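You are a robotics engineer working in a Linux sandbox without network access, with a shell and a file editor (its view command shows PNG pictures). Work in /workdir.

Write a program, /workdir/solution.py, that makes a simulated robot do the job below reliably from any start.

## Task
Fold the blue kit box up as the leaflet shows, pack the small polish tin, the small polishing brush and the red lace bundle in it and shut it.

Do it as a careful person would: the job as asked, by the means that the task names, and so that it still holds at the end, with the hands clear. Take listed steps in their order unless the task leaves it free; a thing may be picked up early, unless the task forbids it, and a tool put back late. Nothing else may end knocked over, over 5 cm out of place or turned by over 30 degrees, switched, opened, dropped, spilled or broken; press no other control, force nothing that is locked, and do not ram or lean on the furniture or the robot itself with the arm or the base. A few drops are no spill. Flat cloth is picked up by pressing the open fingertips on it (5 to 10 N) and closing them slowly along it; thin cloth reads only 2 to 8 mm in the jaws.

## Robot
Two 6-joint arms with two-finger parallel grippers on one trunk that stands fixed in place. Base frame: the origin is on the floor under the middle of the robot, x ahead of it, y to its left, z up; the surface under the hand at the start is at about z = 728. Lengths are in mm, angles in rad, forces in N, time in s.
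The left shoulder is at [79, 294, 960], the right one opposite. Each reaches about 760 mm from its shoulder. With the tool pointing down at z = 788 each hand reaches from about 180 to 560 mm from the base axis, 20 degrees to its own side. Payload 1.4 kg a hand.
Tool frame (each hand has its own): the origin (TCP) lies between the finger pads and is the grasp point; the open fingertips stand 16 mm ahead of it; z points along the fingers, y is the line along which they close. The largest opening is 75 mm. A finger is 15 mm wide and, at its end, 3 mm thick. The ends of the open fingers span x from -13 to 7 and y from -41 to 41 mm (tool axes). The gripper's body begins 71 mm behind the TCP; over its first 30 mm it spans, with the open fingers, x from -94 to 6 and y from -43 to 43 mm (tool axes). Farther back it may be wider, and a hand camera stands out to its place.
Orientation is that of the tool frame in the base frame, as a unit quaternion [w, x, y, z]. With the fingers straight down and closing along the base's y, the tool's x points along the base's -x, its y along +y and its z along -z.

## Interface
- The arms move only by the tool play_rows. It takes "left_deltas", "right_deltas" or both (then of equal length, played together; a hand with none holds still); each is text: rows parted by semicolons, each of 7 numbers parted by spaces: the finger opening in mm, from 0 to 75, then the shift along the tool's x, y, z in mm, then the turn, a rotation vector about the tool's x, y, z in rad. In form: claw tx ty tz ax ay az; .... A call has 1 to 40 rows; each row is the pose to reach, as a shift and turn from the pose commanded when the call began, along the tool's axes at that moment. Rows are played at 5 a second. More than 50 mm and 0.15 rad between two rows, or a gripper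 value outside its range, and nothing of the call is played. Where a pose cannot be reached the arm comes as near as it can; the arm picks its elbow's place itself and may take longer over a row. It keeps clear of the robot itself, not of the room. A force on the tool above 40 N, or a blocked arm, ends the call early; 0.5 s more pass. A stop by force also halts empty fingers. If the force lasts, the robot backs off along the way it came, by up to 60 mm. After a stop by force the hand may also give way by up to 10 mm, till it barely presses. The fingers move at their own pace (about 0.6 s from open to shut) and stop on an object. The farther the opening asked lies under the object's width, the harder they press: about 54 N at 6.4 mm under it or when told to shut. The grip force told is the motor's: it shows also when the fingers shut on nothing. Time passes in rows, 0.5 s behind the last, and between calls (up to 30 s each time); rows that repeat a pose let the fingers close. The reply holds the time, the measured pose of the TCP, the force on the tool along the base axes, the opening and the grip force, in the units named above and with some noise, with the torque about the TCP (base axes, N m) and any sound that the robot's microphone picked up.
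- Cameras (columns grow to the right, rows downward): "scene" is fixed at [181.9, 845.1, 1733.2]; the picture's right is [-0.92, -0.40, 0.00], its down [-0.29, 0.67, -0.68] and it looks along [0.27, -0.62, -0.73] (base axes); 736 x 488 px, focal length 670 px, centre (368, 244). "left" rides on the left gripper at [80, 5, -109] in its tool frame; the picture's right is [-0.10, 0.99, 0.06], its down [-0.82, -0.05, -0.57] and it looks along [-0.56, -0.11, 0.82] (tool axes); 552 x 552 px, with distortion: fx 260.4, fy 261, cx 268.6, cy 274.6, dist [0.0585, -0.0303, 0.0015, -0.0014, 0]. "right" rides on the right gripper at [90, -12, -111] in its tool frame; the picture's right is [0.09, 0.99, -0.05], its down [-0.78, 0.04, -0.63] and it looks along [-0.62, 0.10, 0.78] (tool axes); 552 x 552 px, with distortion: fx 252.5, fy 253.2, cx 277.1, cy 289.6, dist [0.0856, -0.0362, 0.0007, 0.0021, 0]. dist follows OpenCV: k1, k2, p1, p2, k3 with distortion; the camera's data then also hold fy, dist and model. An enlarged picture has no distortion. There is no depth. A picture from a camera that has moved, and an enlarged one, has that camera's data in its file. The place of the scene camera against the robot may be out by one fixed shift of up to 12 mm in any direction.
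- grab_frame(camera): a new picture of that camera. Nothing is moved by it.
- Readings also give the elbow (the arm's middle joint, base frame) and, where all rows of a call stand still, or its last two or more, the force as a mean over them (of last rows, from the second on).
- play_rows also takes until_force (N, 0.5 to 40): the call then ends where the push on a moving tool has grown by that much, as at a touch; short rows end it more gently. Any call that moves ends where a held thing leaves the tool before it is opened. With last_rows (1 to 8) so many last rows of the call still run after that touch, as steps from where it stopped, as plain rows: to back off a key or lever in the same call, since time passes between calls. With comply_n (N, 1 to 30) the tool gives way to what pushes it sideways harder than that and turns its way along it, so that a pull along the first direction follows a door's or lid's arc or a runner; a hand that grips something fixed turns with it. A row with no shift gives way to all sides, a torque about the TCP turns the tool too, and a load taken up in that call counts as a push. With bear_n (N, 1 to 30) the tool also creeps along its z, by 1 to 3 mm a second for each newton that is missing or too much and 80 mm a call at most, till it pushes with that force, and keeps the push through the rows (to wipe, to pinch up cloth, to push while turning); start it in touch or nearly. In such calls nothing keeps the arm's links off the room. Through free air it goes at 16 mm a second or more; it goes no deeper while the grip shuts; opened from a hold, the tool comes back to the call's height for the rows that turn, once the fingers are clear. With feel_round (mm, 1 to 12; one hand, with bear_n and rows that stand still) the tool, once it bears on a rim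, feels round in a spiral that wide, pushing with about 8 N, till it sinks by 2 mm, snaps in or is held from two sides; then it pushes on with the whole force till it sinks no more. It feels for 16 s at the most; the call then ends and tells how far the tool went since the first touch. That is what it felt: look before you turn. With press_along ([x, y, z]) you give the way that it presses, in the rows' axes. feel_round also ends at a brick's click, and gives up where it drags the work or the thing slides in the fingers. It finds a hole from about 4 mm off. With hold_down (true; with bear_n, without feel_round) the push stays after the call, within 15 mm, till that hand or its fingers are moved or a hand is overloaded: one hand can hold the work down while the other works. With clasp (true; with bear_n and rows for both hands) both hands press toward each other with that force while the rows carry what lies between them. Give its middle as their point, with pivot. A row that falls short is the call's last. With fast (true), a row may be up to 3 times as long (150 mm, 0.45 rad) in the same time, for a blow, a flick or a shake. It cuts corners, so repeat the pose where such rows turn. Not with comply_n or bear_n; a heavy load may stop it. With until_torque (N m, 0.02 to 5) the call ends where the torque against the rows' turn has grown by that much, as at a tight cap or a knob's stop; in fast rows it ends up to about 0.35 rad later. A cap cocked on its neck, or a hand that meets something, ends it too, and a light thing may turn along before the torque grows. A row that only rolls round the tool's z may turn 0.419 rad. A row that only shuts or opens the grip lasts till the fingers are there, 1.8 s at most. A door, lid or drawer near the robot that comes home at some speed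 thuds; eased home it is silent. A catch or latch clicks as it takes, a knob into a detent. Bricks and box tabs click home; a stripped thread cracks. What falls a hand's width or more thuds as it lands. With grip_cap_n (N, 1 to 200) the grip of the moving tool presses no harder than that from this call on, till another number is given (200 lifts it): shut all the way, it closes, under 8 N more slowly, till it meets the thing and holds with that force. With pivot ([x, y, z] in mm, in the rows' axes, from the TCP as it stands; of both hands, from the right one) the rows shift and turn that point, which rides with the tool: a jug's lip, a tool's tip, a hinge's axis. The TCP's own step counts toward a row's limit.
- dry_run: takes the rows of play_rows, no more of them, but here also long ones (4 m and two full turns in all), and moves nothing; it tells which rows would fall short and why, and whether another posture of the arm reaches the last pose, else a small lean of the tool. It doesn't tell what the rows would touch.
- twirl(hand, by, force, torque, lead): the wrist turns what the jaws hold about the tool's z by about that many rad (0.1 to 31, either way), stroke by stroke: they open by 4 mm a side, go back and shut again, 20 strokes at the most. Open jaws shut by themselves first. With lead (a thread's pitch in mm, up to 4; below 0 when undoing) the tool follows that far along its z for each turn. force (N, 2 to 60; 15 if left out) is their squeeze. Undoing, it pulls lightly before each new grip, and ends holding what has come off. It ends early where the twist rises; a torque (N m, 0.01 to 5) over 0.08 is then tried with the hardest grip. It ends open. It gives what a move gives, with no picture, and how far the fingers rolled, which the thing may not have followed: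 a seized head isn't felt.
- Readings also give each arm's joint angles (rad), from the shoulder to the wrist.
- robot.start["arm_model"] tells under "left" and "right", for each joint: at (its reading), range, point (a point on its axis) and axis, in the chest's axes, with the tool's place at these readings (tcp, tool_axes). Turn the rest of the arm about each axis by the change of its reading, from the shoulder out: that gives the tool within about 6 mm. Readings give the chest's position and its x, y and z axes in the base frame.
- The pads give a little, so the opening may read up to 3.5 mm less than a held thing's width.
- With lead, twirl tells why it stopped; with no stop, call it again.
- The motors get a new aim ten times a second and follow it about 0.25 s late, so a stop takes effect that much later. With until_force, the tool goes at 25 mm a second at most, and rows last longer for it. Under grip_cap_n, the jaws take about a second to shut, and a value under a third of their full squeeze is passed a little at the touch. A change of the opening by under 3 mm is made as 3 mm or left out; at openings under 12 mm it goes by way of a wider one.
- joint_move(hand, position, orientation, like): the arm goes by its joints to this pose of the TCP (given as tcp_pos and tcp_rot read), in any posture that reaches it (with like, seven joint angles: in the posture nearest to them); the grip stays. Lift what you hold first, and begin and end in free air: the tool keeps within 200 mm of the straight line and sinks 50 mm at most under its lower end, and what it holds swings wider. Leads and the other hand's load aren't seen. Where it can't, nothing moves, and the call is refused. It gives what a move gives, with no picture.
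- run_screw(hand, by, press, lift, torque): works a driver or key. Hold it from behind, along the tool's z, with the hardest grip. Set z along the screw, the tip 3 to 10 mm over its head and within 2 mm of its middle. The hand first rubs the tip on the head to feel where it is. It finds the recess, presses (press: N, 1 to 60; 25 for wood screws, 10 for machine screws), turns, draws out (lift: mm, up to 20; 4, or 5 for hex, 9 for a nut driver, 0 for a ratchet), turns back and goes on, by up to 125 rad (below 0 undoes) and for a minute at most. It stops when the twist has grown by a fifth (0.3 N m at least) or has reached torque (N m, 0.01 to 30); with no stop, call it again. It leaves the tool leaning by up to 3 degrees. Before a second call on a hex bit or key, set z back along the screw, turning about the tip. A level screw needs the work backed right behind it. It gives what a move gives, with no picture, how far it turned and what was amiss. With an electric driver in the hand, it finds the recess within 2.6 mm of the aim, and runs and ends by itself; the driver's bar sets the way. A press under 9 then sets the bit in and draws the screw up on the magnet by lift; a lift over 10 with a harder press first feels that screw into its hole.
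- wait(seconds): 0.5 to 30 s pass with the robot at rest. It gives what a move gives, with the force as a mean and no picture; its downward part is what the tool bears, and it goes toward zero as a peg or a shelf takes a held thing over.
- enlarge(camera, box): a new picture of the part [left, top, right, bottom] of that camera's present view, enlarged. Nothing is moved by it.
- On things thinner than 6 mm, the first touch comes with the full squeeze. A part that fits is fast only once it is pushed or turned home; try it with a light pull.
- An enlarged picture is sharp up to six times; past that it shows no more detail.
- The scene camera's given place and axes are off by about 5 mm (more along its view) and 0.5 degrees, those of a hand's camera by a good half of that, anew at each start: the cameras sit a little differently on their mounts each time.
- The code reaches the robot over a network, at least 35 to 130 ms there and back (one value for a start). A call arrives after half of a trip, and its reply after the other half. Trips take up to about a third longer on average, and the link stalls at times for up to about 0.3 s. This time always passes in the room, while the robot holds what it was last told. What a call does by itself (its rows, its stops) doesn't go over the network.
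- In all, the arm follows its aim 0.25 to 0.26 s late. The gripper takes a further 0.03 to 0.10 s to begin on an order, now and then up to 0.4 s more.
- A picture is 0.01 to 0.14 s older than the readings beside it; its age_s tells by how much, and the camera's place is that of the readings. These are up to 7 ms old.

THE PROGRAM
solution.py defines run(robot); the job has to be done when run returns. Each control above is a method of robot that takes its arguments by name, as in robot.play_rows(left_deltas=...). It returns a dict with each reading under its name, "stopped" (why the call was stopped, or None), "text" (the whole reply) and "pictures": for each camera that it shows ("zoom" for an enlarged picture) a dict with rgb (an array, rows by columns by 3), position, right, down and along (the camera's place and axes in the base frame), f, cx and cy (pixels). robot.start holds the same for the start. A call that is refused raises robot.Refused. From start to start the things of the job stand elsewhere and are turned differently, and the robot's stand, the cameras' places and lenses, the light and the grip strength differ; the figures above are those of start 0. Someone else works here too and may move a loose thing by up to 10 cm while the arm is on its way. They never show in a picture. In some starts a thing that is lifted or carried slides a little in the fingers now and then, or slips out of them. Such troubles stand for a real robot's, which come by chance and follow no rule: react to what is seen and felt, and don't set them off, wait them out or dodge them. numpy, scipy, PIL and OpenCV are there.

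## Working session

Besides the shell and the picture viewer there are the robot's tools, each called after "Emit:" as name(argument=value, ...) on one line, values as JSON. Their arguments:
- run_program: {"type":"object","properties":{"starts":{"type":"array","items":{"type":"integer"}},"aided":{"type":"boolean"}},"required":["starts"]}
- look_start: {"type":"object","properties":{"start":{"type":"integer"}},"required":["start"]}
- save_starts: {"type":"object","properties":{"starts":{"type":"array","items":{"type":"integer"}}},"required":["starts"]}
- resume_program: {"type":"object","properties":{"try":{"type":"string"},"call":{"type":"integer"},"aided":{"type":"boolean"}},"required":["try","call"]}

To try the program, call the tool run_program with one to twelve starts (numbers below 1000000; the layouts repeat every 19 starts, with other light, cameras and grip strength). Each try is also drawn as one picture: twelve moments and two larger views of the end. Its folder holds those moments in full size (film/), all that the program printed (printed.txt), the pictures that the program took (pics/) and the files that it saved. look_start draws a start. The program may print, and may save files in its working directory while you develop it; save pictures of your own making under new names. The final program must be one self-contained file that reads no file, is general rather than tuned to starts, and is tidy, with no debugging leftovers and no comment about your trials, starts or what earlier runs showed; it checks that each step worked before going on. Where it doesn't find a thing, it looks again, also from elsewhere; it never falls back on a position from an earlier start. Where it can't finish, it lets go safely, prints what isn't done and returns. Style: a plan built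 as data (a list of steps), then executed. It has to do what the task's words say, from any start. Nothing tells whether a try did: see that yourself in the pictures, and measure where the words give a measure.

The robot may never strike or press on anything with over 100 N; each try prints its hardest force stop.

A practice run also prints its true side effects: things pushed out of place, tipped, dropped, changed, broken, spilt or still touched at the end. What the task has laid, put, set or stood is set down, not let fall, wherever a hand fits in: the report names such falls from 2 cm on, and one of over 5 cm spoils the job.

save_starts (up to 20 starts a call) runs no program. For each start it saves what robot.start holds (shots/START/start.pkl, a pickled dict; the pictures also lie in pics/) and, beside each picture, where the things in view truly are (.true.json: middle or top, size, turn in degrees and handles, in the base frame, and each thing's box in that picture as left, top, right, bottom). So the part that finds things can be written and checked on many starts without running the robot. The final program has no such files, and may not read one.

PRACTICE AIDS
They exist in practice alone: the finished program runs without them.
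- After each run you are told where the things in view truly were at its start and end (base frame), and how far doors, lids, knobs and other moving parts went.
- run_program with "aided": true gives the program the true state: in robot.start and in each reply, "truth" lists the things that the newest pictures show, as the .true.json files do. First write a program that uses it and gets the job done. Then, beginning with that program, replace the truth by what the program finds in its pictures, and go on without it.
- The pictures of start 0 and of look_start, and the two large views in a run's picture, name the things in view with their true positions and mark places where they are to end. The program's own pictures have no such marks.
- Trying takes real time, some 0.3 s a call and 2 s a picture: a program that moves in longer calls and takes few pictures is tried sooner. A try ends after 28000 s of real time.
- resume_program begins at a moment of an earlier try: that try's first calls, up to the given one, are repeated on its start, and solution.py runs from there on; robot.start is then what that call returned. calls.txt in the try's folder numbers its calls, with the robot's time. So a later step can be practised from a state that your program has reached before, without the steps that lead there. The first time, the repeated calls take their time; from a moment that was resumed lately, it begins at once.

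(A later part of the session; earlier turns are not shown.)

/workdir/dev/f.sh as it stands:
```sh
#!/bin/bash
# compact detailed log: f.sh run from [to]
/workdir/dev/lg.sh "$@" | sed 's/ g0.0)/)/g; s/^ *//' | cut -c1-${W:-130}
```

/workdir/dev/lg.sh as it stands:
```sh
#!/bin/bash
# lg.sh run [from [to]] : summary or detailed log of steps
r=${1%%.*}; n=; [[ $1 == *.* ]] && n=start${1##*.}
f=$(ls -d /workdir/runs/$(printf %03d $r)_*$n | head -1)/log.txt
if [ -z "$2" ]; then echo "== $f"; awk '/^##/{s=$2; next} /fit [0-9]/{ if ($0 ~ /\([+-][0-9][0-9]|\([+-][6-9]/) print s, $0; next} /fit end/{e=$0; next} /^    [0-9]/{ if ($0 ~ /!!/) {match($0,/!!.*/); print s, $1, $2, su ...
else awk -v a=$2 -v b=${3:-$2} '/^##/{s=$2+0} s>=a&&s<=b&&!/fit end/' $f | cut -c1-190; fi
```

Emit:
run_program(starts=[19,22,35,20,26,27], aided=true)

```text
start 19: the program ran to its end; ended at 1439 s after 663 calls; force stops 1, the hardest at 40 N; side effects: none; picture: runs/068_start19/film.png
truly, at the start (base frame, mm): blue kit box middle [490.0, 49.0, 730.0], turned -58.0 degrees; small polish tin middle [587.0, 336.0, 738.0], turned 116.0 degrees; blue kit box inside top [491.0, 50.0, 731.0], turned -58.0 degrees; small polishing brush middle [352.0, -152.0, 739.0], turned -122.0 degrees; red lace bundle middle [429.0, 255.0, 737.0], turned 124.0 degrees; blue kit box inner wall middle [371.0, -26.0, 730.0], turned to 0.0 degrees (shut 90.0, open 0.0); blue kit box wall top middle [393.0, -13.0, 730.0], turned to -0.0 degrees (shut 90.0, open 0.0); blue kit box front wall middle [414.0, 1.0, 730.0], turned to -0.0 degrees (shut 90.0, open 0.0); blue kit box right front ear middle [476.0, -100.0, 730.0], turned to -0.0 degrees (shut 90.0, open 0.0); blue kit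 box left side middle [426.0, 150.0, 730.0], turned to 0.0 degrees (shut 90.0, open 0.0); blue kit box left front ear middle [348.0, 100.0, 730.0], turned to -0.0 degrees (shut 90.0, open 0.0); blue kit box left back ear middle [501.0, 197.0, 730.0], turned to 0.0 degrees (shut 90.0, open 0.0); blue kit box right side middle [554.0, -51.0, 730.0], turned to 0.0 degrees (shut 90.0, open 0.0); blue kit box left lid wing middle [580.0, 235.0, 730.0], turned to 0.0 degrees (shut 90.0, open 0.0); shaped foam pad middle [496.0, -303.0, 733.0], turned -23.0 degrees; blue kit box back wall middle [565.0, 97.0, 730.0], turned to -0.0 degrees (shut 90.0, open 0.0)
truly, at the end (base frame, mm): blue kit box middle [391.0, 2.0, 730.0], turned -92.0 degrees; blue kit box inside top [393.0, 2.0, 731.0], turned -92.0 degrees; blue kit box left side middle [395.0, 99.0, 752.0], turned to 89.7 degrees (shut 90.0, open 0.0); blue kit box right side middle [387.0, -94.0, 752.0], turned to 89.7 degrees (shut 90.0, open 0.0); blue kit box left lid wing middle [400.0, 92.0, 755.0], turned to 97.7 degrees (shut 90.0, open 0.0); blue kit box right lid wing middle [393.0, -87.0, 755.0], turned to 99.2 degrees (shut 90.0, open 0.0); blue kit box right front ear middle [325.0, -63.0, 752.0], turned to 89.6 degrees (shut 90.0, open 0.0); blue kit box lid middle [398.0, 2.0, 771.0], turned to 95.6 degrees (shut 90.0, open 0.0); blue kit box wall top middle [328.0, 5.0, 775.0], turned to 88.8 degrees (shut 90.0, open 0.0); blue kit box inner wall middle [331.0, 5.0, 753.0], turned to 91.7 degrees (shut 90.0, open 0.0); blue kit box lid flap middle [336.0, 4.0, 750.0], turned to 82.3 degrees (shut 90.0, open 0.0); blue kit box front wall middle [325.0, 5.0, 752.0], turned to 89.4 degrees (shut 90.0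, open 0.0); blue kit box back wall middle [459.0, -1.0, 752.0], turned to 87.4 degrees (shut 90.0, open 0.0); shaped foam pad middle [496.0, -303.0, 733.0], turned -23.0 degrees; small white sole middle [484.0, -453.0, 733.0], turned 1.0 degrees
truly, parts that move: blue kit box inner wall turns from 90 (shut) to 0 (open) degrees: 0 at the start, 0 to 108.7 on the way, 91.7 at the end; blue kit box wall top turns from 90 (shut) to 0 (open) degrees: -0 at the start, -0 to 98.4 on the way, 88.8 at the end; blue kit box front wall turns from 90 (shut) to 0 (open) degrees: -0 at the start, -0 to 90.8 on the way, 89.4 at the end; blue kit box right front ear turns from 90 (shut) to 0 (open) degrees: -0 at the start, -27.9 to 152.5 on the way, 89.6 at the end; blue kit box left side turns from 90 (shut) to 0 (open) degrees: 0 at the start, 0 to 145 on the way, 89.7 at the end; blue kit box left front ear turns from 90 (shut) to 0 (open) degrees: -0 at the start, -24.8 to 150.5 on the way, 89.6 at the end; blue kit box left back ear turns from 90 (shut) to 0 (open) degrees: 0 at the start, -24.8 to 154.8 on the way, 89.4 at the end; blue kit box right side turns from 90 (shut) to 0 (open) degrees: 0 at the start, 0 to 146.4 on the way, 89.7 at the end
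pack the polish tin: a move was cut short (stopped in row 10 (left hand): the force on the tool passed its limit at 40 N (the readings are from after the stop); the commanded pose is now the measured one)
shut the lid: the lid stands at 108 degrees
shut the lid: the lid stands at 106 degrees
shut the lid: the lid stands at 103 degrees
Not done: shut the lid

start 22: the program ran to its end; ended at 1368 s after 631 calls; force stops 0; side effects: none; picture: runs/068_start22/film.png
truly, at the start (base frame, mm): blue kit box middle [260.0, 155.0, 724.0], turned -75.0 degrees; small polish tin middle [292.0, 358.0, 732.0], turned -107.0 degrees; blue kit box inside top [262.0, 156.0, 725.0], turned -75.0 degrees; small polishing brush middle [301.0, -183.0, 733.0], turned -64.0 degrees; red lace bundle middle [550.0, 427.0, 731.0], turned -175.0 degrees; blue kit box right side middle [292.0, 40.0, 724.0], turned to 0.0 degrees (shut 90.0, open 0.0); blue kit box right front ear middle [203.0, 16.0, 724.0], turned to -0.0 degrees (shut 90.0, open 0.0); blue kit box right back ear middle [377.0, 64.0, 724.0], turned to 0.0 degrees (shut 90.0, open 0.0); blue kit box front wall middle [174.0, 132.0, 724.0], turned to -0.0 degrees (shut 90.0, open 0.0); blue kit box left side middle [229.0, 270.0, 724.0], turned to 0.0 degrees (shut 90.0, open 0.0); blue kit box left back ear middle [314.0, 294.0, 724.0], turned to 0.0 degrees (shut 90.0, open 0.0); blue kit box wall top middle [149.0, 125.0, 724.0], turned to -0.0 degrees (shut 90.0, open 0.0); blue kit box back wall middle [346.0, 179.0, 724.0], turned to -0.0 degrees (shut 90.0, open 0.0); blue kit box inner wall middle [125.0, 118.0, 724.0], turned to -0.0 degrees (shut 90.0, open 0.0); blue kit box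 left front ear middle [140.0, 246.0, 724.0], turned to -0.0 degrees (shut 90.0, open 0.0); blue kit box right lid wing middle [459.0, 97.0, 724.0], turned to 0.0 degrees (shut 90.0, open 0.0)
truly, at the end (base frame, mm): blue kit box middle [345.0, 25.0, 724.0], turned -87.0 degrees; blue kit box inside top [346.0, 25.0, 725.0], turned -87.0 degrees; blue kit box left side middle [340.0, 122.0, 746.0], turned to 89.7 degrees (shut 90.0, open 0.0); blue kit box left lid wing middle [346.0, 116.0, 749.0], turned to 96.3 degrees (shut 90.0, open 0.0); blue kit box right side middle [349.0, -71.0, 746.0], turned to 89.7 degrees (shut 90.0, open 0.0); blue kit box right lid wing middle [354.0, -64.0, 749.0], turned to 96.5 degrees (shut 90.0, open 0.0); blue kit box right front ear middle [284.0, -45.0, 746.0], turned to 89.6 degrees (shut 90.0, open 0.0); blue kit box lid middle [352.0, 26.0, 766.0], turned to 95.3 degrees (shut 90.0, open 0.0); blue kit box wall top middle [281.0, 22.0, 769.0], turned to 86.2 degrees (shut 90.0, open 0.0); blue kit box inner wall middle [285.0, 23.0, 747.0], turned to 93.5 degrees (shut 90.0, open 0.0); blue kit box lid flap middle [289.0, 23.0, 745.0], turned to 83.6 degrees (shut 90.0, open 0.0); blue kit box front wall middle [278.0, 22.0, 746.0], turned to 89.4 degrees (shut 90.0, open 0.0); blue kit box back wall middle [412.0, 28.0, 746.0], turned to 87.4 degrees (shut 90.0, open 0.0); shaped foam pad middle [397.0, -260.0, 727.0], turned 13.0 degrees; small white sole middle [420.0, -374.0, 727.0], turned -10.0 degrees; red lock pin middle [255.0, -380.0, 731.0], turned -101.0 degrees
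truly, parts that move: blue kit box right side turns from 90 (shut) to 0 (open) degrees: 0 at the start, 0 to 146.5 on the way, 89.7 at the end; blue kit box right front ear turns from 90 (shut) to 0 (open) degrees: -0 at the start, -27.9 to 150.5 on the way, 89.6 at the end; blue kit box right back ear turns from 90 (shut) to 0 (open) degrees: 0 at the start, -27.9 to 159.3 on the way, 89.4 at the end; blue kit box front wall turns from 90 (shut) to 0 (open) degrees: -0 at the start, -0 to 90.8 on the way, 89.4 at the end; blue kit box left side turns from 90 (shut) to 0 (open) degrees: 0 at the start, 0 to 145 on the way, 89.7 at the end; blue kit box left back ear turns from 90 (shut) to 0 (open) degrees: 0 at the start, -25 to 157.7 on the way, 89.4 at the end; blue kit box wall top turns from 90 (shut) to 0 (open) degrees: -0 at the start, -0 to 98.6 on the way, 86.2 at the end; blue kit box back wall turns from 90 (shut) to 0 (open) degrees: -0 at the start, -0.3 to 90.6 on the way, 87.4 at the end
shut the lid: the lid stands at 111 degrees
The box is folded, packed and shut.

start 35: the program ran to its end; ended at 1208 s after 565 calls; force stops 0; side effects: none; picture: runs/068_start35/film.png
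truly, at the start (base frame, mm): blue kit box middle [328.0, 116.0, 731.0], turned -73.0 degrees; small polish tin middle [219.0, 425.0, 739.0], turned -59.0 degrees; blue kit box inside top [330.0, 116.0, 733.0], turned -73.0 degrees; small polishing brush middle [389.0, 404.0, 741.0], turned 5.0 degrees; red lace bundle middle [436.0, -64.0, 739.0], turned -164.0 degrees; blue kit box front wall middle [243.0, 90.0, 731.0], turned to -0.0 degrees (shut 90.0, open 0.0); blue kit box wall top middle [218.0, 82.0, 731.0], turned to -0.0 degrees (shut 90.0, open 0.0); blue kit box right front ear middle [276.0, -25.0, 731.0], turned to -0.0 degrees (shut 90.0, open 0.0); blue kit box inner wall middle [194.0, 74.0, 731.0], turned to 0.0 degrees (shut 90.0, open 0.0); blue kit box right side middle [363.0, 2.0, 731.0], turned to 0.0 degrees (shut 90.0, open 0.0); blue kit box left back ear middle [378.0, 256.0, 731.0], turned to 0.0 degrees (shut 90.0, open 0.0); blue kit box left side middle [293.0, 230.0, 731.0], turned to 0.0 degrees (shut 90.0, open 0.0); blue kit box left front ear middle [205.0, 203.0, 731.0], turned to -0.0 degrees (shut 90.0, open 0.0); blue kit box back wall middle [414.0, 142.0, 731.0], turned to -0.0 degrees (shut 90.0, open 0.0); blue kit box left lid wing middle [464.0, 272.0, 731.0], turned to 0.0 degrees (shut 90.0, open 0.0); blue kit box right back ear middle [448.0, 28.0, 731.0], turned to 0.0 degrees (shut 90.0, open 0.0)
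truly, at the end (base frame, mm): blue kit box middle [349.0, 21.0, 731.0], turned -88.0 degrees; blue kit box inside top [351.0, 21.0, 733.0], turned -88.0 degrees; blue kit box right lid wing middle [357.0, -69.0, 758.0], turned to 95.3 degrees (shut 90.0, open 0.0); blue kit box right side middle [352.0, -75.0, 754.0], turned to 89.6 degrees (shut 90.0, open 0.0); blue kit box left lid wing middle [351.0, 111.0, 759.0], turned to 98.4 degrees (shut 90.0, open 0.0); blue kit box left side middle [346.0, 118.0, 754.0], turned to 89.3 degrees (shut 90.0, open 0.0); blue kit box right front ear middle [288.0, -49.0, 754.0], turned to 89.6 degrees (shut 90.0, open 0.0); blue kit box left front ear middle [283.0, 87.0, 754.0], turned to 89.6 degrees (shut 90.0, open 0.0); blue kit box lid middle [356.0, 22.0, 775.0], turned to 93.8 degrees (shut 90.0, open 0.0); blue kit box wall top middle [286.0, 19.0, 777.0], turned to 88.8 degrees (shut 90.0, open 0.0); blue kit box lid flap middle [294.0, 19.0, 756.0], turned to 85.8 degrees (shut 90.0, open 0.0); blue kit box front wall middle [282.0, 19.0, 754.0], turned to 89.3 degrees (shut 90.0, open 0.0); shaped foam pad middle [442.0, -198.0, 735.0], turned -9.0 degrees; blue kit box back wall middle [417.0, 24.0, 754.0], turned to 87.3 degrees (shut 90.0, open 0.0); small white sole middle [479.0, -324.0, 735.0], turned 18.0 degrees; box leaflet middle [737.0, 138.0, 863.0], turned -87.0 degrees
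truly, parts that move: blue kit box front wall turns from 90 (shut) to 0 (open) degrees: -0 at the start, -0 to 90.7 on the way, 89.3 at the end; blue kit box wall top turns from 90 (shut) to 0 (open) degrees: -0 at the start, -0 to 98 on the way, 88.8 at the end; blue kit box right front ear turns from 90 (shut) to 0 (open) degrees: -0 at the start, -27.9 to 153.9 on the way, 89.6 at the end; blue kit box inner wall turns from 90 (shut) to 0 (open) degrees: 0 at the start, 0 to 108.9 on the way, 90.3 at the end; blue kit box right side turns from 90 (shut) to 0 (open) degrees: 0 at the start, 0 to 146.5 on the way, 89.6 at the end; blue kit box left back ear turns from 90 (shut) to 0 (open) degrees: 0 at the start, -27.9 to 156.8 on the way, 89.4 at the end; blue kit box left side turns from 90 (shut) to 0 (open) degrees: 0 at the start, 0 to 146.5 on the way, 89.3 at the end; blue kit box left front ear turns from 90 (shut) to 0 (open) degrees: -0 at the start, -27.9 to 151 on the way, 89.6 at the end
pack the polishing brush: the polishing brush is no longer where it was seen
The box is folded, packed and shut.

start 20: the program ran to its end; ended at 1498 s after 725 calls; force stops 0; side effects: none; picture: runs/068_start20/film.png
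truly, at the start (base frame, mm): blue kit box middle [324.0, 42.0, 725.0], turned -97.0 degrees; small polish tin middle [360.0, 237.0, 733.0], turned -152.0 degrees; blue kit box inside top [326.0, 41.0, 726.0], turned -97.0 degrees; small polishing brush middle [595.0, 180.0, 734.0], turned -62.0 degrees; red lace bundle middle [331.0, -351.0, 732.0], turned 87.0 degrees; blue kit box left side middle [338.0, 160.0, 725.0], turned to 0.0 degrees (shut 90.0, open 0.0); blue kit box right back ear middle [398.0, -87.0, 725.0], turned to 0.0 degrees (shut 90.0, open 0.0); blue kit box left back ear middle [426.0, 150.0, 725.0], turned to 0.0 degrees (shut 90.0, open 0.0); blue kit box right side middle [310.0, -77.0, 725.0], turned to 0.0 degrees (shut 90.0, open 0.0); blue kit box left front ear middle [246.0, 170.0, 725.0], turned to -0.0 degrees (shut 90.0, open 0.0); blue kit box right lid wing middle [486.0, -87.0, 725.0], turned to 0.0 degrees (shut 90.0, open 0.0); blue kit box back wall middle [413.0, 31.0, 725.0], turned to -0.0 degrees (shut 90.0, open 0.0); blue kit box right front ear middle [219.0, -66.0, 725.0], turned to -0.0 degrees (shut 90.0, open 0.0); blue kit box left lid wing middle [511.0, 129.0, 725.0], turned to 0.0 degrees (shut 90.0, open 0.0); blue kit box front wall middle [235.0, 52.0, 725.0], turned to -0.0 degrees (shut 90.0, open 0.0); blue kit box wall top middle [210.0, 55.0, 725.0], turned to -0.0 degrees (shut 90.0, open 0.0)
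truly, at the end (base frame, mm): blue kit box middle [370.0, 31.0, 725.0], turned -93.0 degrees; blue kit box inside top [372.0, 31.0, 726.0], turned -93.0 degrees; blue kit box left side middle [375.0, 127.0, 747.0], turned to 89.8 degrees (shut 90.0, open 0.0); blue kit box right side middle [365.0, -66.0, 747.0], turned to 89.8 degrees (shut 90.0, open 0.0); blue kit box left lid wing middle [380.0, 120.0, 750.0], turned to 98.5 degrees (shut 90.0, open 0.0); blue kit box right lid wing middle [371.0, -60.0, 749.0], turned to 92.7 degrees (shut 90.0, open 0.0); blue kit box left front ear middle [310.0, 102.0, 747.0], turned to 89.6 degrees (shut 90.0, open 0.0); blue kit box right front ear middle [304.0, -34.0, 747.0], turned to 89.6 degrees (shut 90.0, open 0.0); blue kit box lid middle [377.0, 31.0, 766.0], turned to 95.6 degrees (shut 90.0, open 0.0); blue kit box wall top middle [307.0, 34.0, 770.0], turned to 86.6 degrees (shut 90.0, open 0.0); blue kit box inner wall middle [310.0, 34.0, 748.0], turned to 93.8 degrees (shut 90.0, open 0.0); blue kit box lid flap middle [315.0, 34.0, 745.0], turned to 82.4 degrees (shut 90.0, open 0.0); blue kit box front wall middle [304.0, 34.0, 747.0], turned to 89.4 degrees (shut 90.0, open 0.0); blue kit box back wall middle [438.0, 28.0, 747.0], turned to 87.4 degrees (shut 90.0, open 0.0); shaped foam pad middle [258.0, -422.0, 728.0], turned -41.0 degrees; box leaflet middle [749.0, -120.0, 856.0], turned -103.0 degrees
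truly, parts that move: blue kit box left side turns from 90 (shut) to 0 (open) degrees: 0 at the start, 0 to 146.6 on the way, 89.8 at the end; blue kit box right back ear turns from 90 (shut) to 0 (open) degrees: 0 at the start, -30.2 to 158.4 on the way, 89.4 at the end; blue kit box left back ear turns from 90 (shut) to 0 (open) degrees: 0 at the start, -27.9 to 157 on the way, 89.4 at the end; blue kit box right side turns from 90 (shut) to 0 (open) degrees: 0 at the start, 0 to 147.2 on the way, 89.8 at the end; blue kit box left front ear turns from 90 (shut) to 0 (open) degrees: -0 at the start, -27.9 to 149.9 on the way, 89.6 at the end; blue kit box right lid wing turns from 90 (shut) to 0 (open) degrees: 0 at the start, 0 to 160.4 on the way, 92.7 at the end; blue kit box back wall turns from 90 (shut) to 0 (open) degrees: -0 at the start, -0.3 to 90.6 on the way, 87.4 at the end; blue kit box right front ear turns from 90 (shut) to 0 (open) degrees: -0 at the start, -30.3 to 151.1 on the way, 89.6 at the end
set the polishing brush out of the way: the polishing brush is no longer where it was seen
set the polishing brush out of the way: the polishing brush is no longer where it was seen
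set the polishing brush out of the way: the polishing brush is no longer where it was seen
set the polishing brush out of the way: the polishing brush is no longer where it was seen
shut the lid: the lid stands at 110 degrees
shut the lid: the lid stands at 106 degrees
shut the lid: the lid stands at 103 degrees
Not done: shut the lid

start 26: the program ran to its end; ended at 1282 s after 566 calls; force stops 0; side effects: none; picture: runs/068_start26/film.png
truly, at the start (base frame, mm): blue kit box middle [466.0, 59.0, 731.0], turned -72.0 degrees; small polish tin middle [638.0, 356.0, 739.0], turned -72.0 degrees; blue kit box inside top [467.0, 59.0, 732.0], turned -72.0 degrees; small polishing brush middle [454.0, -175.0, 740.0], turned 159.0 degrees; red lace bundle middle [339.0, 299.0, 738.0], turned -111.0 degrees; blue kit box inner wall middle [332.0, 14.0, 731.0], turned to 0.0 degrees (shut 90.0, open 0.0); blue kit box right front ear middle [416.0, -83.0, 731.0], turned to -0.0 degrees (shut 90.0, open 0.0); blue kit box wall top middle [356.0, 22.0, 731.0], turned to -0.0 degrees (shut 90.0, open 0.0); blue kit box front wall middle [381.0, 31.0, 731.0], turned to -0.0 degrees (shut 90.0, open 0.0); blue kit box right side middle [503.0, -54.0, 731.0], turned to 0.0 degrees (shut 90.0, open 0.0); blue kit box left front ear middle [341.0, 143.0, 731.0], turned to -0.0 degrees (shut 90.0, open 0.0); blue kit box left side middle [428.0, 172.0, 731.0], turned to 0.0 degrees (shut 90.0, open 0.0); shaped foam pad middle [455.0, -277.0, 734.0], turned -39.0 degrees; blue kit box left back ear middle [512.0, 200.0, 731.0], turned to 0.0 degrees (shut 90.0, open 0.0); blue kit box right back ear middle [587.0, -26.0, 731.0], turned to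 0.0 degrees (shut 90.0, open 0.0); blue kit box back wall middle [550.0, 87.0, 731.0], turned to -0.0 degrees (shut 90.0, open 0.0)
truly, at the end (base frame, mm): blue kit box middle [392.0, 5.0, 731.0], turned -90.0 degrees; blue kit box inside top [394.0, 5.0, 732.0], turned -90.0 degrees; blue kit box right lid wing middle [397.0, -85.0, 757.0], turned to 99.2 degrees (shut 90.0, open 0.0); blue kit box right side middle [392.0, -92.0, 753.0], turned to 89.6 degrees (shut 90.0, open 0.0); blue kit box left lid wing middle [397.0, 97.0, 757.0], turned to 89.8 degrees (shut 90.0, open 0.0); blue kit box left side middle [392.0, 101.0, 753.0], turned to 89.9 degrees (shut 90.0, open 0.0); blue kit box right front ear middle [329.0, -64.0, 753.0], turned to 89.6 degrees (shut 90.0, open 0.0); blue kit box left front ear middle [328.0, 72.0, 753.0], turned to 89.6 degrees (shut 90.0, open 0.0); blue kit box lid middle [399.0, 5.0, 774.0], turned to 94.4 degrees (shut 90.0, open 0.0); blue kit box wall top middle [328.0, 4.0, 776.0], turned to 88.9 degrees (shut 90.0, open 0.0); blue kit box lid flap middle [337.0, 4.0, 754.0], turned to 85.2 degrees (shut 90.0, open 0.0); blue kit box front wall middle [325.0, 4.0, 753.0], turned to 89.3 degrees (shut 90.0, open 0.0); blue kit box back wall middle [460.0, 5.0, 753.0], turned to 87.3 degrees (shut 90.0, open 0.0); shaped foam pad middle [455.0, -277.0, 734.0], turned -39.0 degrees; red lock pin middle [335.0, -389.0, 738.0], turned -135.0 degrees; small white sole middle [550.0, -389.0, 734.0], turned 15.0 degrees
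truly, parts that move: blue kit box inner wall turns from 90 (shut) to 0 (open) degrees: 0 at the start, 0 to 110 on the way, 90.2 at the end; blue kit box right front ear turns from 90 (shut) to 0 (open) degrees: -0 at the start, -28.1 to 151.4 on the way, 89.6 at the end; blue kit box wall top turns from 90 (shut) to 0 (open) degrees: -0 at the start, -0 to 98.2 on the way, 88.9 at the end; blue kit box front wall turns from 90 (shut) to 0 (open) degrees: -0 at the start, -0 to 90.7 on the way, 89.3 at the end; blue kit box right side turns from 90 (shut) to 0 (open) degrees: 0 at the start, 0 to 146.7 on the way, 89.6 at the end; blue kit box left front ear turns from 90 (shut) to 0 (open) degrees: -0 at the start, -25 to 152.1 on the way, 89.6 at the end; blue kit box left side turns from 90 (shut) to 0 (open) degrees: 0 at the start, 0 to 145 on the way, 89.9 at the end; blue kit box left back ear turns from 90 (shut) to 0 (open) degrees: 0 at the start, -25 to 156 on the way, 89.4 at the end
pack the polish tin: something is in the way of the polish tin
pack the polish tin: something is in the way of the polish tin
The box is folded, packed and shut.

start 27: the program ran to its end; ended at 1217 s after 535 calls; force stops 0; side effects: none; picture: runs/068_start27/film.png
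truly, at the start (base frame, mm): blue kit box middle [427.0, 87.0, 726.0], turned -120.0 degrees; small polish tin middle [458.0, 282.0, 734.0], turned 156.0 degrees; blue kit box inside top [428.0, 86.0, 727.0], turned -120.0 degrees; small polishing brush middle [325.0, 318.0, 735.0], turned -53.0 degrees; red lace bundle middle [453.0, -207.0, 733.0], turned -102.0 degrees; blue kit box right side middle [368.0, -16.0, 726.0], turned to 0.0 degrees (shut 90.0, open 0.0); blue kit box right front ear middle [288.0, 29.0, 726.0], turned to -0.0 degrees (shut 90.0, open 0.0); blue kit box right back ear middle [445.0, -60.0, 726.0], turned to 0.0 degrees (shut 90.0, open 0.0); blue kit box inner wall middle [305.0, 157.0, 726.0], turned to 0.0 degrees (shut 90.0, open 0.0); blue kit box left front ear middle [407.0, 236.0, 726.0], turned to -0.0 degrees (shut 90.0, open 0.0); blue kit box wall top middle [327.0, 144.0, 726.0], turned to -0.0 degrees (shut 90.0, open 0.0); blue kit box right lid wing middle [525.0, -95.0, 726.0], turned to 0.0 degrees (shut 90.0, open 0.0); blue kit box front wall middle [350.0, 131.0, 726.0], turned to -0.0 degrees (shut 90.0, open 0.0); blue kit box back wall middle [504.0, 42.0, 726.0], turned to -0.0 degrees (shut 90.0, open 0.0); blue kit box left side middle [486.0, 190.0, 726.0], turned to 0.0 degrees (shut 90.0, open 0.0); blue kit box lid middle [577.0, 1.0, 726.0], turned to -0.0 degrees (shut 90.0, open 0.0)
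truly, at the end (base frame, mm): blue kit box middle [394.0, 10.0, 726.0], turned -91.0 degrees; small polish tin middle [396.0, 6.0, 737.0], turned 158.0 degrees; blue kit box inside top [396.0, 10.0, 727.0], turned -91.0 degrees; small polishing brush middle [305.0, 310.0, 739.0], turned -98.0 degrees; red lace bundle middle [406.0, -249.0, 733.0], turned -163.0 degrees; blue kit box right side middle [392.0, -86.0, 749.0], turned to 89.7 degrees (shut 90.0, open 0.0); blue kit box left side middle [395.0, 107.0, 749.0], turned to 89.5 degrees (shut 90.0, open 0.0); blue kit box right front ear middle [329.0, -57.0, 749.0], turned to 89.6 degrees (shut 90.0, open 0.0); blue kit box left front ear middle [332.0, 79.0, 749.0], turned to 89.6 degrees (shut 90.0, open 0.0); blue kit box right back ear middle [456.0, -62.0, 748.0], turned to 90.1 degrees (shut 90.0, open 0.0); blue kit box left back ear middle [459.0, 80.0, 749.0], turned to 88.2 degrees (shut 90.0, open 0.0); blue kit box wall top middle [330.0, 11.0, 771.0], turned to 90.8 degrees (shut 90.0, open 0.0); blue kit box left lid wing middle [533.0, 98.0, 811.0], turned to 94.7 degrees (shut 90.0, open 0.0); blue kit box right lid wing middle [530.0, -83.0, 811.0], turned to 95.6 degrees (shut 90.0, open 0.0); blue kit box inner wall middle [334.0, 11.0, 749.0], turned to 88.3 degrees (shut 90.0, open 0.0); blue kit box front wall middle [327.0, 11.0, 749.0], turned to 89.3 degrees (shut 90.0, open 0.0)
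truly, parts that move: blue kit box right side turns from 90 (shut) to 0 (open) degrees: 0 at the start, 0 to 145.3 on the way, 89.7 at the end; blue kit box right front ear turns from 90 (shut) to 0 (open) degrees: -0 at the start, -25.6 to 152.6 on the way, 89.6 at the end; blue kit box right back ear turns from 90 (shut) to 0 (open) degrees: 0 at the start, -25.6 to 158 on the way, 90.1 at the end; blue kit box inner wall turns from 90 (shut) to 0 (open) degrees: 0 at the start, 0 to 108.5 on the way, 88.3 at the end; blue kit box left front ear turns from 90 (shut) to 0 (open) degrees: -0 at the start, -27.9 to 151 on the way, 89.6 at the end; blue kit box wall top turns from 90 (shut) to 0 (open) degrees: -0 at the start, -0 to 97.9 on the way, 90.8 at the end; blue kit box right lid wing turns from 90 (shut) to 0 (open) degrees: 0 at the start, 0 to 165.4 on the way, 95.6 at the end; blue kit box front wall turns from 90 (shut) to 0 (open) degrees: -0 at the start, -0 to 90.7 on the way, 89.3 at the end
pack the polishing brush: the polishing brush is not between the fingers
pack the polishing brush: the polishing brush is not between the fingers
pack the polishing brush: the polishing brush is not between the fingers
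pack the polishing brush: the polishing brush is not between the fingers
pack the polishing brush: the polishing brush is not between the fingers
pack the polishing brush: the polishing brush is not between the fingers
Not done: pack the polishing brush; pack the lace bundle; shut the lid
```

```bash
cd /workdir
W=150 dev/f.sh 68.19 21 | grep -v ' fit\|^fit' | head -22; echo; W=150 dev/f.sh 68.26 21 | grep -v '^fit' | head -24; echo;  W=150 dev/f.sh 68.27 22 | grep -v '^fit\|travel  l(1[34]\|let_go' | head -30
```

```text
## 21 pack the polish tin t=935 cpu 119
396 travel  l(139,99,149 lag 1,1,1) r(139,99,150 lag 1,1,0)
399 travel  l(135,-14,116 lag 0,-1,-1) r(135,-14,115 lag 0,-1,0)
402 travel  l(332,195,68 lag -1,0,1 g74.9) r(341,-93,198 lag -2,2,-1)
find polish tin 1 (array([592., 345.]), -4) ([587.0, 336.0, 738.0], 116.0) [5. 9.]
>> stopped in row 10 (left hand): the force on the tool passed its limit at 40 N (the readings are from after the stop); the commanded pose is now the
404 take_hold  l(330,211,8 lag 0,0,0 g74.9) !!lJ3+0.06
pack the polish tin: a move was cut short (stopped in row 10 (left hand): the force on the tool passed its limit at 40 N (the readings are from after 
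405 let_go  l(329,208,6 lag 1,3,1 g74.9) r(341,-95,196 lag 0,2,2) !!lJ3+0.04
406 let_go  l(329,208,6 lag 1,3,1 g74.9) r(341,-95,196 lag 0,2,2) !!lJ3+0.04
407 let_go  l(332,210,88 lag -3,0,2 g74.9) r(341,-94,227 lag 0,1,5)
408 let_go  l(332,210,88 lag -3,0,2 g74.9) r(341,-94,227 lag 0,1,5)
411 travel  l(140,100,150 lag 0,0,0) r(140,101,148 lag 0,-1,2)
414 travel  l(136,-16,115 lag -1,1,0) r(135,-14,114 lag 0,-1,1)
417 travel  l(140,100,150 lag 0,0,0) r(141,101,151 lag -1,-1,-1)
420 travel  l(136,-15,115 lag -1,0,0) r(135,-15,115 lag 0,0,0)
423 travel  l(337,207,66 lag -2,1,1 g75.0) r(341,-91,198 lag -1,1,-1)
find polish tin 1 (array([589., 336.]), 4) ([587.0, 336.0, 738.0], 116.0) [2. 0.]
425 take_hold  l(327,206,6 lag -2,-1,-4 g75.0)
426 feel_tabl  l(328,205,1 lag -2,0,-9 F 0,0,-1 g75.0)
427 take_hold  l(327,211,11 lag -1,-6,-9 g49.9)
428 travel  l(175,-12,33 lag 2,2,1 g49.9)

## 21 pack the polish tin t=878 cpu 123
367 travel  l(140,99,149 lag 0,1,1) r(139,99,149 lag 1,1,1)
370 travel  l(135,-16,116 lag 0,1,-1) r(136,-15,114 lag -1,0,1)
373 travel  l(348,247,64 lag 1,4,5 g74.8) r(342,-87,202 lag -2,-1,-2)
find polish tin 1 (array([635., 358.]), 0) ([638.0, 356.0, 739.0], -72.0) [-3.  2.]
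375 take_hold  l(350,251,5 lag 0,1,-2 g74.8)
376 feel_tabl  l(350,250,1 lag 0,3,-7 F 0,0,-2 g74.5)
377 take_hold  l(350,251,3 lag -1,2,-2 g49.7)
378 travel  l(175,-11,33 lag 3,3,2 g49.7)
379 travel  l(1,6,71 lag 3,0,1 g49.7)
380 set_down  l(1,5,54 lag 2,1,1 g49.7)
381 set_down  l(3,4,37 lag 0,2,2 g49.7)
382 set_down  l(2,4,22 lag 1,2,1 g49.7)
383 set_down  l(1,4,20 lag 2,2,-14 g49.7)
385 travel  l(352,252,70 lag -2,0,-1 g49.7)
386 set_down  l(352,250,49 lag -2,3,3 g49.7)
387 set_down  l(352,249,34 lag -3,3,2 g49.7)
388 set_down  l(352,250,20 lag -3,2,0 g49.7)
389 set_down  l(351,249,2 lag -2,3,1 g49.7)
390 set_down  l(351,250,3 lag -2,3,0 g59.6)
391 set_down  l(352,253,63 lag -2,-1,0 g59.6)
pack the polish tin: something is in the way of the polish tin
392 let_go  l(352,252,62 lag -1,1,1 g59.6) r(342,-87,202 lag 0,1,0)
393 let_go  l(352,252,62 lag -1,1,1 g73.6) r(342,-87,202 lag 0,1,0)

## 22 pack the polishing brush t=925 cpu 101
find polish tin 4 (array([390. ,   6.6]), 8) ([396.0, 6.0, 737.0], 158.0) [-6.   0.6]
398 travel  l(310,-77,65 lag -1,3,2 g74.6) r(345,-83,206 lag -2,1,-4)
find polishing brush 1 (array([435., 380.]), 4) ([325.0, 318.0, 735.0], -53.0) [110.  62.]
400 travel  l(370,38,66 lag -1,1,1 g74.6) r(345,-83,206 lag -2,1,-4)
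find polishing brush 1 (array([355., 373.]), -4) ([325.0, 318.0, 735.0], -53.0) [30. 55.]
402 travel  l(363,-43,65 lag -2,2,2 g74.6) r(345,-83,206 lag -2,1,-4)
find polishing brush 1 (array([317., 323.]), 126) ([325.0, 318.0, 735.0], -53.0) [-8.  5.]
404 travel  l(312,-80,67 lag 0,2,0 g74.6) r(345,-83,206 lag -2,1,-4)
find polishing brush 1 (array([266., 347.]), 88) ([325.0, 318.0, 735.0], -53.0) [-59.  29.]
406 take_hold  l(338,-145,3 lag -3,17,-1 g57.3)
407 feel_tabl  l(338,-146,1 lag -3,18,-9 F 0,0,-2 g57.0)
408 take_hold  l(337,-123,6 lag -2,-5,-4)
pack the polishing brush: the polishing brush is not between the fingers
find polish tin 4 (array([390.7,   6.6]), 0) ([396.0, 6.0, 737.0], 158.0) [-5.3  0.6]
427 travel  l(332,-130,65 lag -1,2,2 g74.8) r(345,-80,206 lag -2,-1,-3)
find polishing brush 1 (array([262., 337.]), 86) ([301.0, 311.0, 739.0], -95.0) [-39.  26.]
429 take_hold  l(320,-138,2 lag 1,6,0 g57.6)
430 feel_tabl  l(320,-138,1 lag 1,6,-9 F 0,0,-1 g57.1)
431 take_hold  l(322,-128,4 lag -1,-4,-2)
pack the polishing brush: the polishing brush is not between the fingers
find polish tin 4 (array([389.6,   6.6]), 0) ([396.0, 6.0, 737.0], 158.0) [-6.4  0.6]
450 travel  l(322,-135,64 lag -1,3,3 g75.0) r(345,-85,203 lag -2,3,0)
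find polishing brush 1 (array([263., 335.]), 90) ([305.0, 310.0, 739.0], -97.0) [-42.  25.]
452 take_hold  l(318,-138,2 lag 1,8,0 g57.8)
453 feel_tabl  l(319,-138,1 lag 0,8,-9 F 0,0,-2 g57.5)
454 take_hold  l(322,-127,5 lag -3,-3,-3)
pack the polishing brush: the polishing brush is not between the fingers
find polish tin 4 (array([389.7,   6.7]), 0) ([396.0, 6.0, 737.0], 158.0) [-6.3  0.7]
473 travel  l(320,-136,64 lag -1,5,3 g74.8) r(345,-81,206 lag -1,0,-3)
```

```bash
cd /workdir && W=150 dev/f.sh 68.20 0 2 | grep 'find\|##\|set the\|!!'; W=150 dev/f.sh 68.35 0 22 | grep 'find\|pack the\|!!'; for s in 19 22 20; do W=190 dev/f.sh 68.$s 24 | grep '^fit'; done
```

```text
## 0 look over the table t=0 cpu 0
find lace bundle 12 (array([ 326., -351.]), 88) ([331.0, -351.0, 732.0], 87.0) [-5.  0.]
find polishing brush 12 (array([592., 174.]), 118) ([595.0, 180.0, 734.0], -62.0) [-3. -6.]
find polish tin 12 (array([359., 233.]), -8) ([360.0, 237.0, 733.0], -152.0) [-1. -4.]
## 1 set the lace bundle out of the way t=22 cpu 16
## 2 set the polishing brush out of the way t=22 cpu 16
find polishing brush 1 None ([595.0, 180.0, 734.0], -62.0) None
set the polishing brush out of the way: the polishing brush is no longer where it was seen
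find polishing brush 12 (array([592., 174.]), 118) ([595.0, 180.0, 734.0], -62.0) [-3. -6.]
find polishing brush 1 None ([595.0, 180.0, 734.0], -62.0) None
set the polishing brush out of the way: the polishing brush is no longer where it was seen
find polishing brush 12 (array([592., 173.]), 118) ([595.0, 180.0, 734.0], -62.0) [-3. -7.]
find polishing brush 1 None ([595.0, 180.0, 734.0], -62.0) None
set the polishing brush out of the way: the polishing brush is no longer where it was seen
find polishing brush 12 (array([592., 174.]), 118) ([595.0, 180.0, 734.0], -62.0) [-3. -6.]
find polishing brush 1 None ([595.0, 180.0, 734.0], -62.0) None
set the polishing brush out of the way: the polishing brush is no longer where it was seen
find polishing brush 12 (array([592., 173.]), 118) ([595.0, 180.0, 734.0], -62.0) [-3. -7.]
find polishing brush 1 (array([592., 178.]), 116) ([595.0, 180.0, 734.0], -62.0) [-3. -2.]
## end t=1498 calls 725
find lace bundle 12 (array([441., -69.]), 16) ([436.0, -64.0, 739.0], -164.0) [ 5. -5.]
find polishing brush 12 (array([403., 399.]), 4) ([389.0, 404.0, 741.0], 5.0) [14. -5.]
find polish tin 12 (array([234., 424.]), 2) ([219.0, 425.0, 739.0], -59.0) [15. -1.]
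find lace bundle 1 (array([440., -69.]), 12) ([436.0, -64.0, 739.0], -164.0) [ 4. -5.]
## 21 pack the polish tin t=880 cpu 83
find polish tin 1 (array([238., 426.]), 4) ([219.0, 425.0, 739.0], -59.0) [19.  1.]
find polish tin 4 (array([360.8,  22.6]), 8) ([353.0, 28.0, 742.0], -61.0) [ 7.8 -5.4]
## 22 pack the polishing brush t=936 cpu 87
find polish tin 4 (array([360. ,  24.3]), 0) ([353.0, 28.0, 742.0], -61.0) [ 7.  -3.7]
find polishing brush 1 None ([389.0, 404.0, 741.0], 5.0) None
pack the polishing brush: the polishing brush is no longer where it was seen
find polishing brush 4 None ([389.0, 404.0, 741.0], 5.0) None
find polish tin 4 (array([360.1,  24.5]), 0) ([353.0, 28.0, 742.0], -61.0) [ 7.1 -3.5]
find polishing brush 12 (array([404., 397.]), 4) ([389.0, 404.0, 741.0], 5.0) [15. -7.]
find polishing brush 1 (array([404., 397.]), 4) ([389.0, 404.0, 741.0], 5.0) [15. -7.]
find polishing brush 4 (array([359.9,  77.7]), 2) ([352.0, 82.0, 744.0], 2.0) [ 7.9 -4.3]
find polish tin 4 (array([360.9,  21.7]), 0) ([353.0, 28.0, 742.0], -61.0) [ 7.9 -6.3]
fit 542 [389.   2. 728.] -91.0 err [-0.5  7.6  4.8] 1.2 fw=89(-6) wt=89(+5) iw=90(+5) bw=87(-3) l=94(+13) f=85(-19) rs=90 rfe=90(-4) rbe=89(+3) rw=99(+4) ls=90 lfe=90(-4) lbe=89 lw=98
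fit 600 [390.   1. 728.] -92.0 err [0.  7.6 4.8] 1.6 fw=89(-6) wt=89(+5) iw=92(+3) bw=87 l=95(+11) f=83(-16) rs=90 rfe=90(-4) rbe=89(+3) rw=99(+5) ls=90 lfe=90(-4) lbe=89 lw=98
fit 657 [391.   2. 728.] -92.0 err [-0.3  7.7  4.9] 0.8 fw=89(-6) wt=89(+6) iw=92(+3) bw=87 l=96(+8) f=82(-16) rs=90 rfe=90(-4) rbe=89(+3) rw=99(+5) ls=90 lfe=90(-3) lbe=89 lw=98
fit 574 [344.  10. 722.] -86.0 err [-2.5 -5.2  7.8] -1.6 fw=89 wt=87 iw=92(+5) bw=87 l=94(+17) f=86(-20) rs=90 rfe=90 rbe=89 rw=97 ls=89 lfe=90 lbe=89 lw=96
fit 631 [345.  25. 722.] -87.7 err [-2.  -5.5  7.8] -1.0 fw=89 wt=86 iw=94(+4) bw=87 l=95(-3) f=84(+4) rs=90 rfe=90 rbe=89 rw=96 ls=90 lfe=90 lbe=89 lw=96
fit 604 [368.   9. 723.] -90.0 err [-2.5 -3.5  4.4] -0.9 fw=89(-3) wt=87 iw=92(+4) bw=87 l=93(+17) f=87(-21) rs=90 rfe=90 rbe=89 rw=93(+3) ls=90 lfe=90(-3) lbe=89 lw=99
fit 662 [370.  28. 723.] -92.0 err [-2.2 -3.8  4.5] -0.4 fw=89 wt=87(+3) iw=94 bw=87 l=96(+10) f=83(-17) rs=90 rfe=90 rbe=89 rw=93(+3) ls=90 lfe=90(-3) lbe=89 lw=98
fit 719 [370.  31. 723.] -93.0 err [-2.2 -3.9  4.5] -0.4 fw=89 wt=87(+4) iw=94 bw=87 l=96(+8) f=82(-17) rs=90 rfe=90 rbe=89 rw=93(+3) ls=90 lfe=90(-3) lbe=89 lw=98
```

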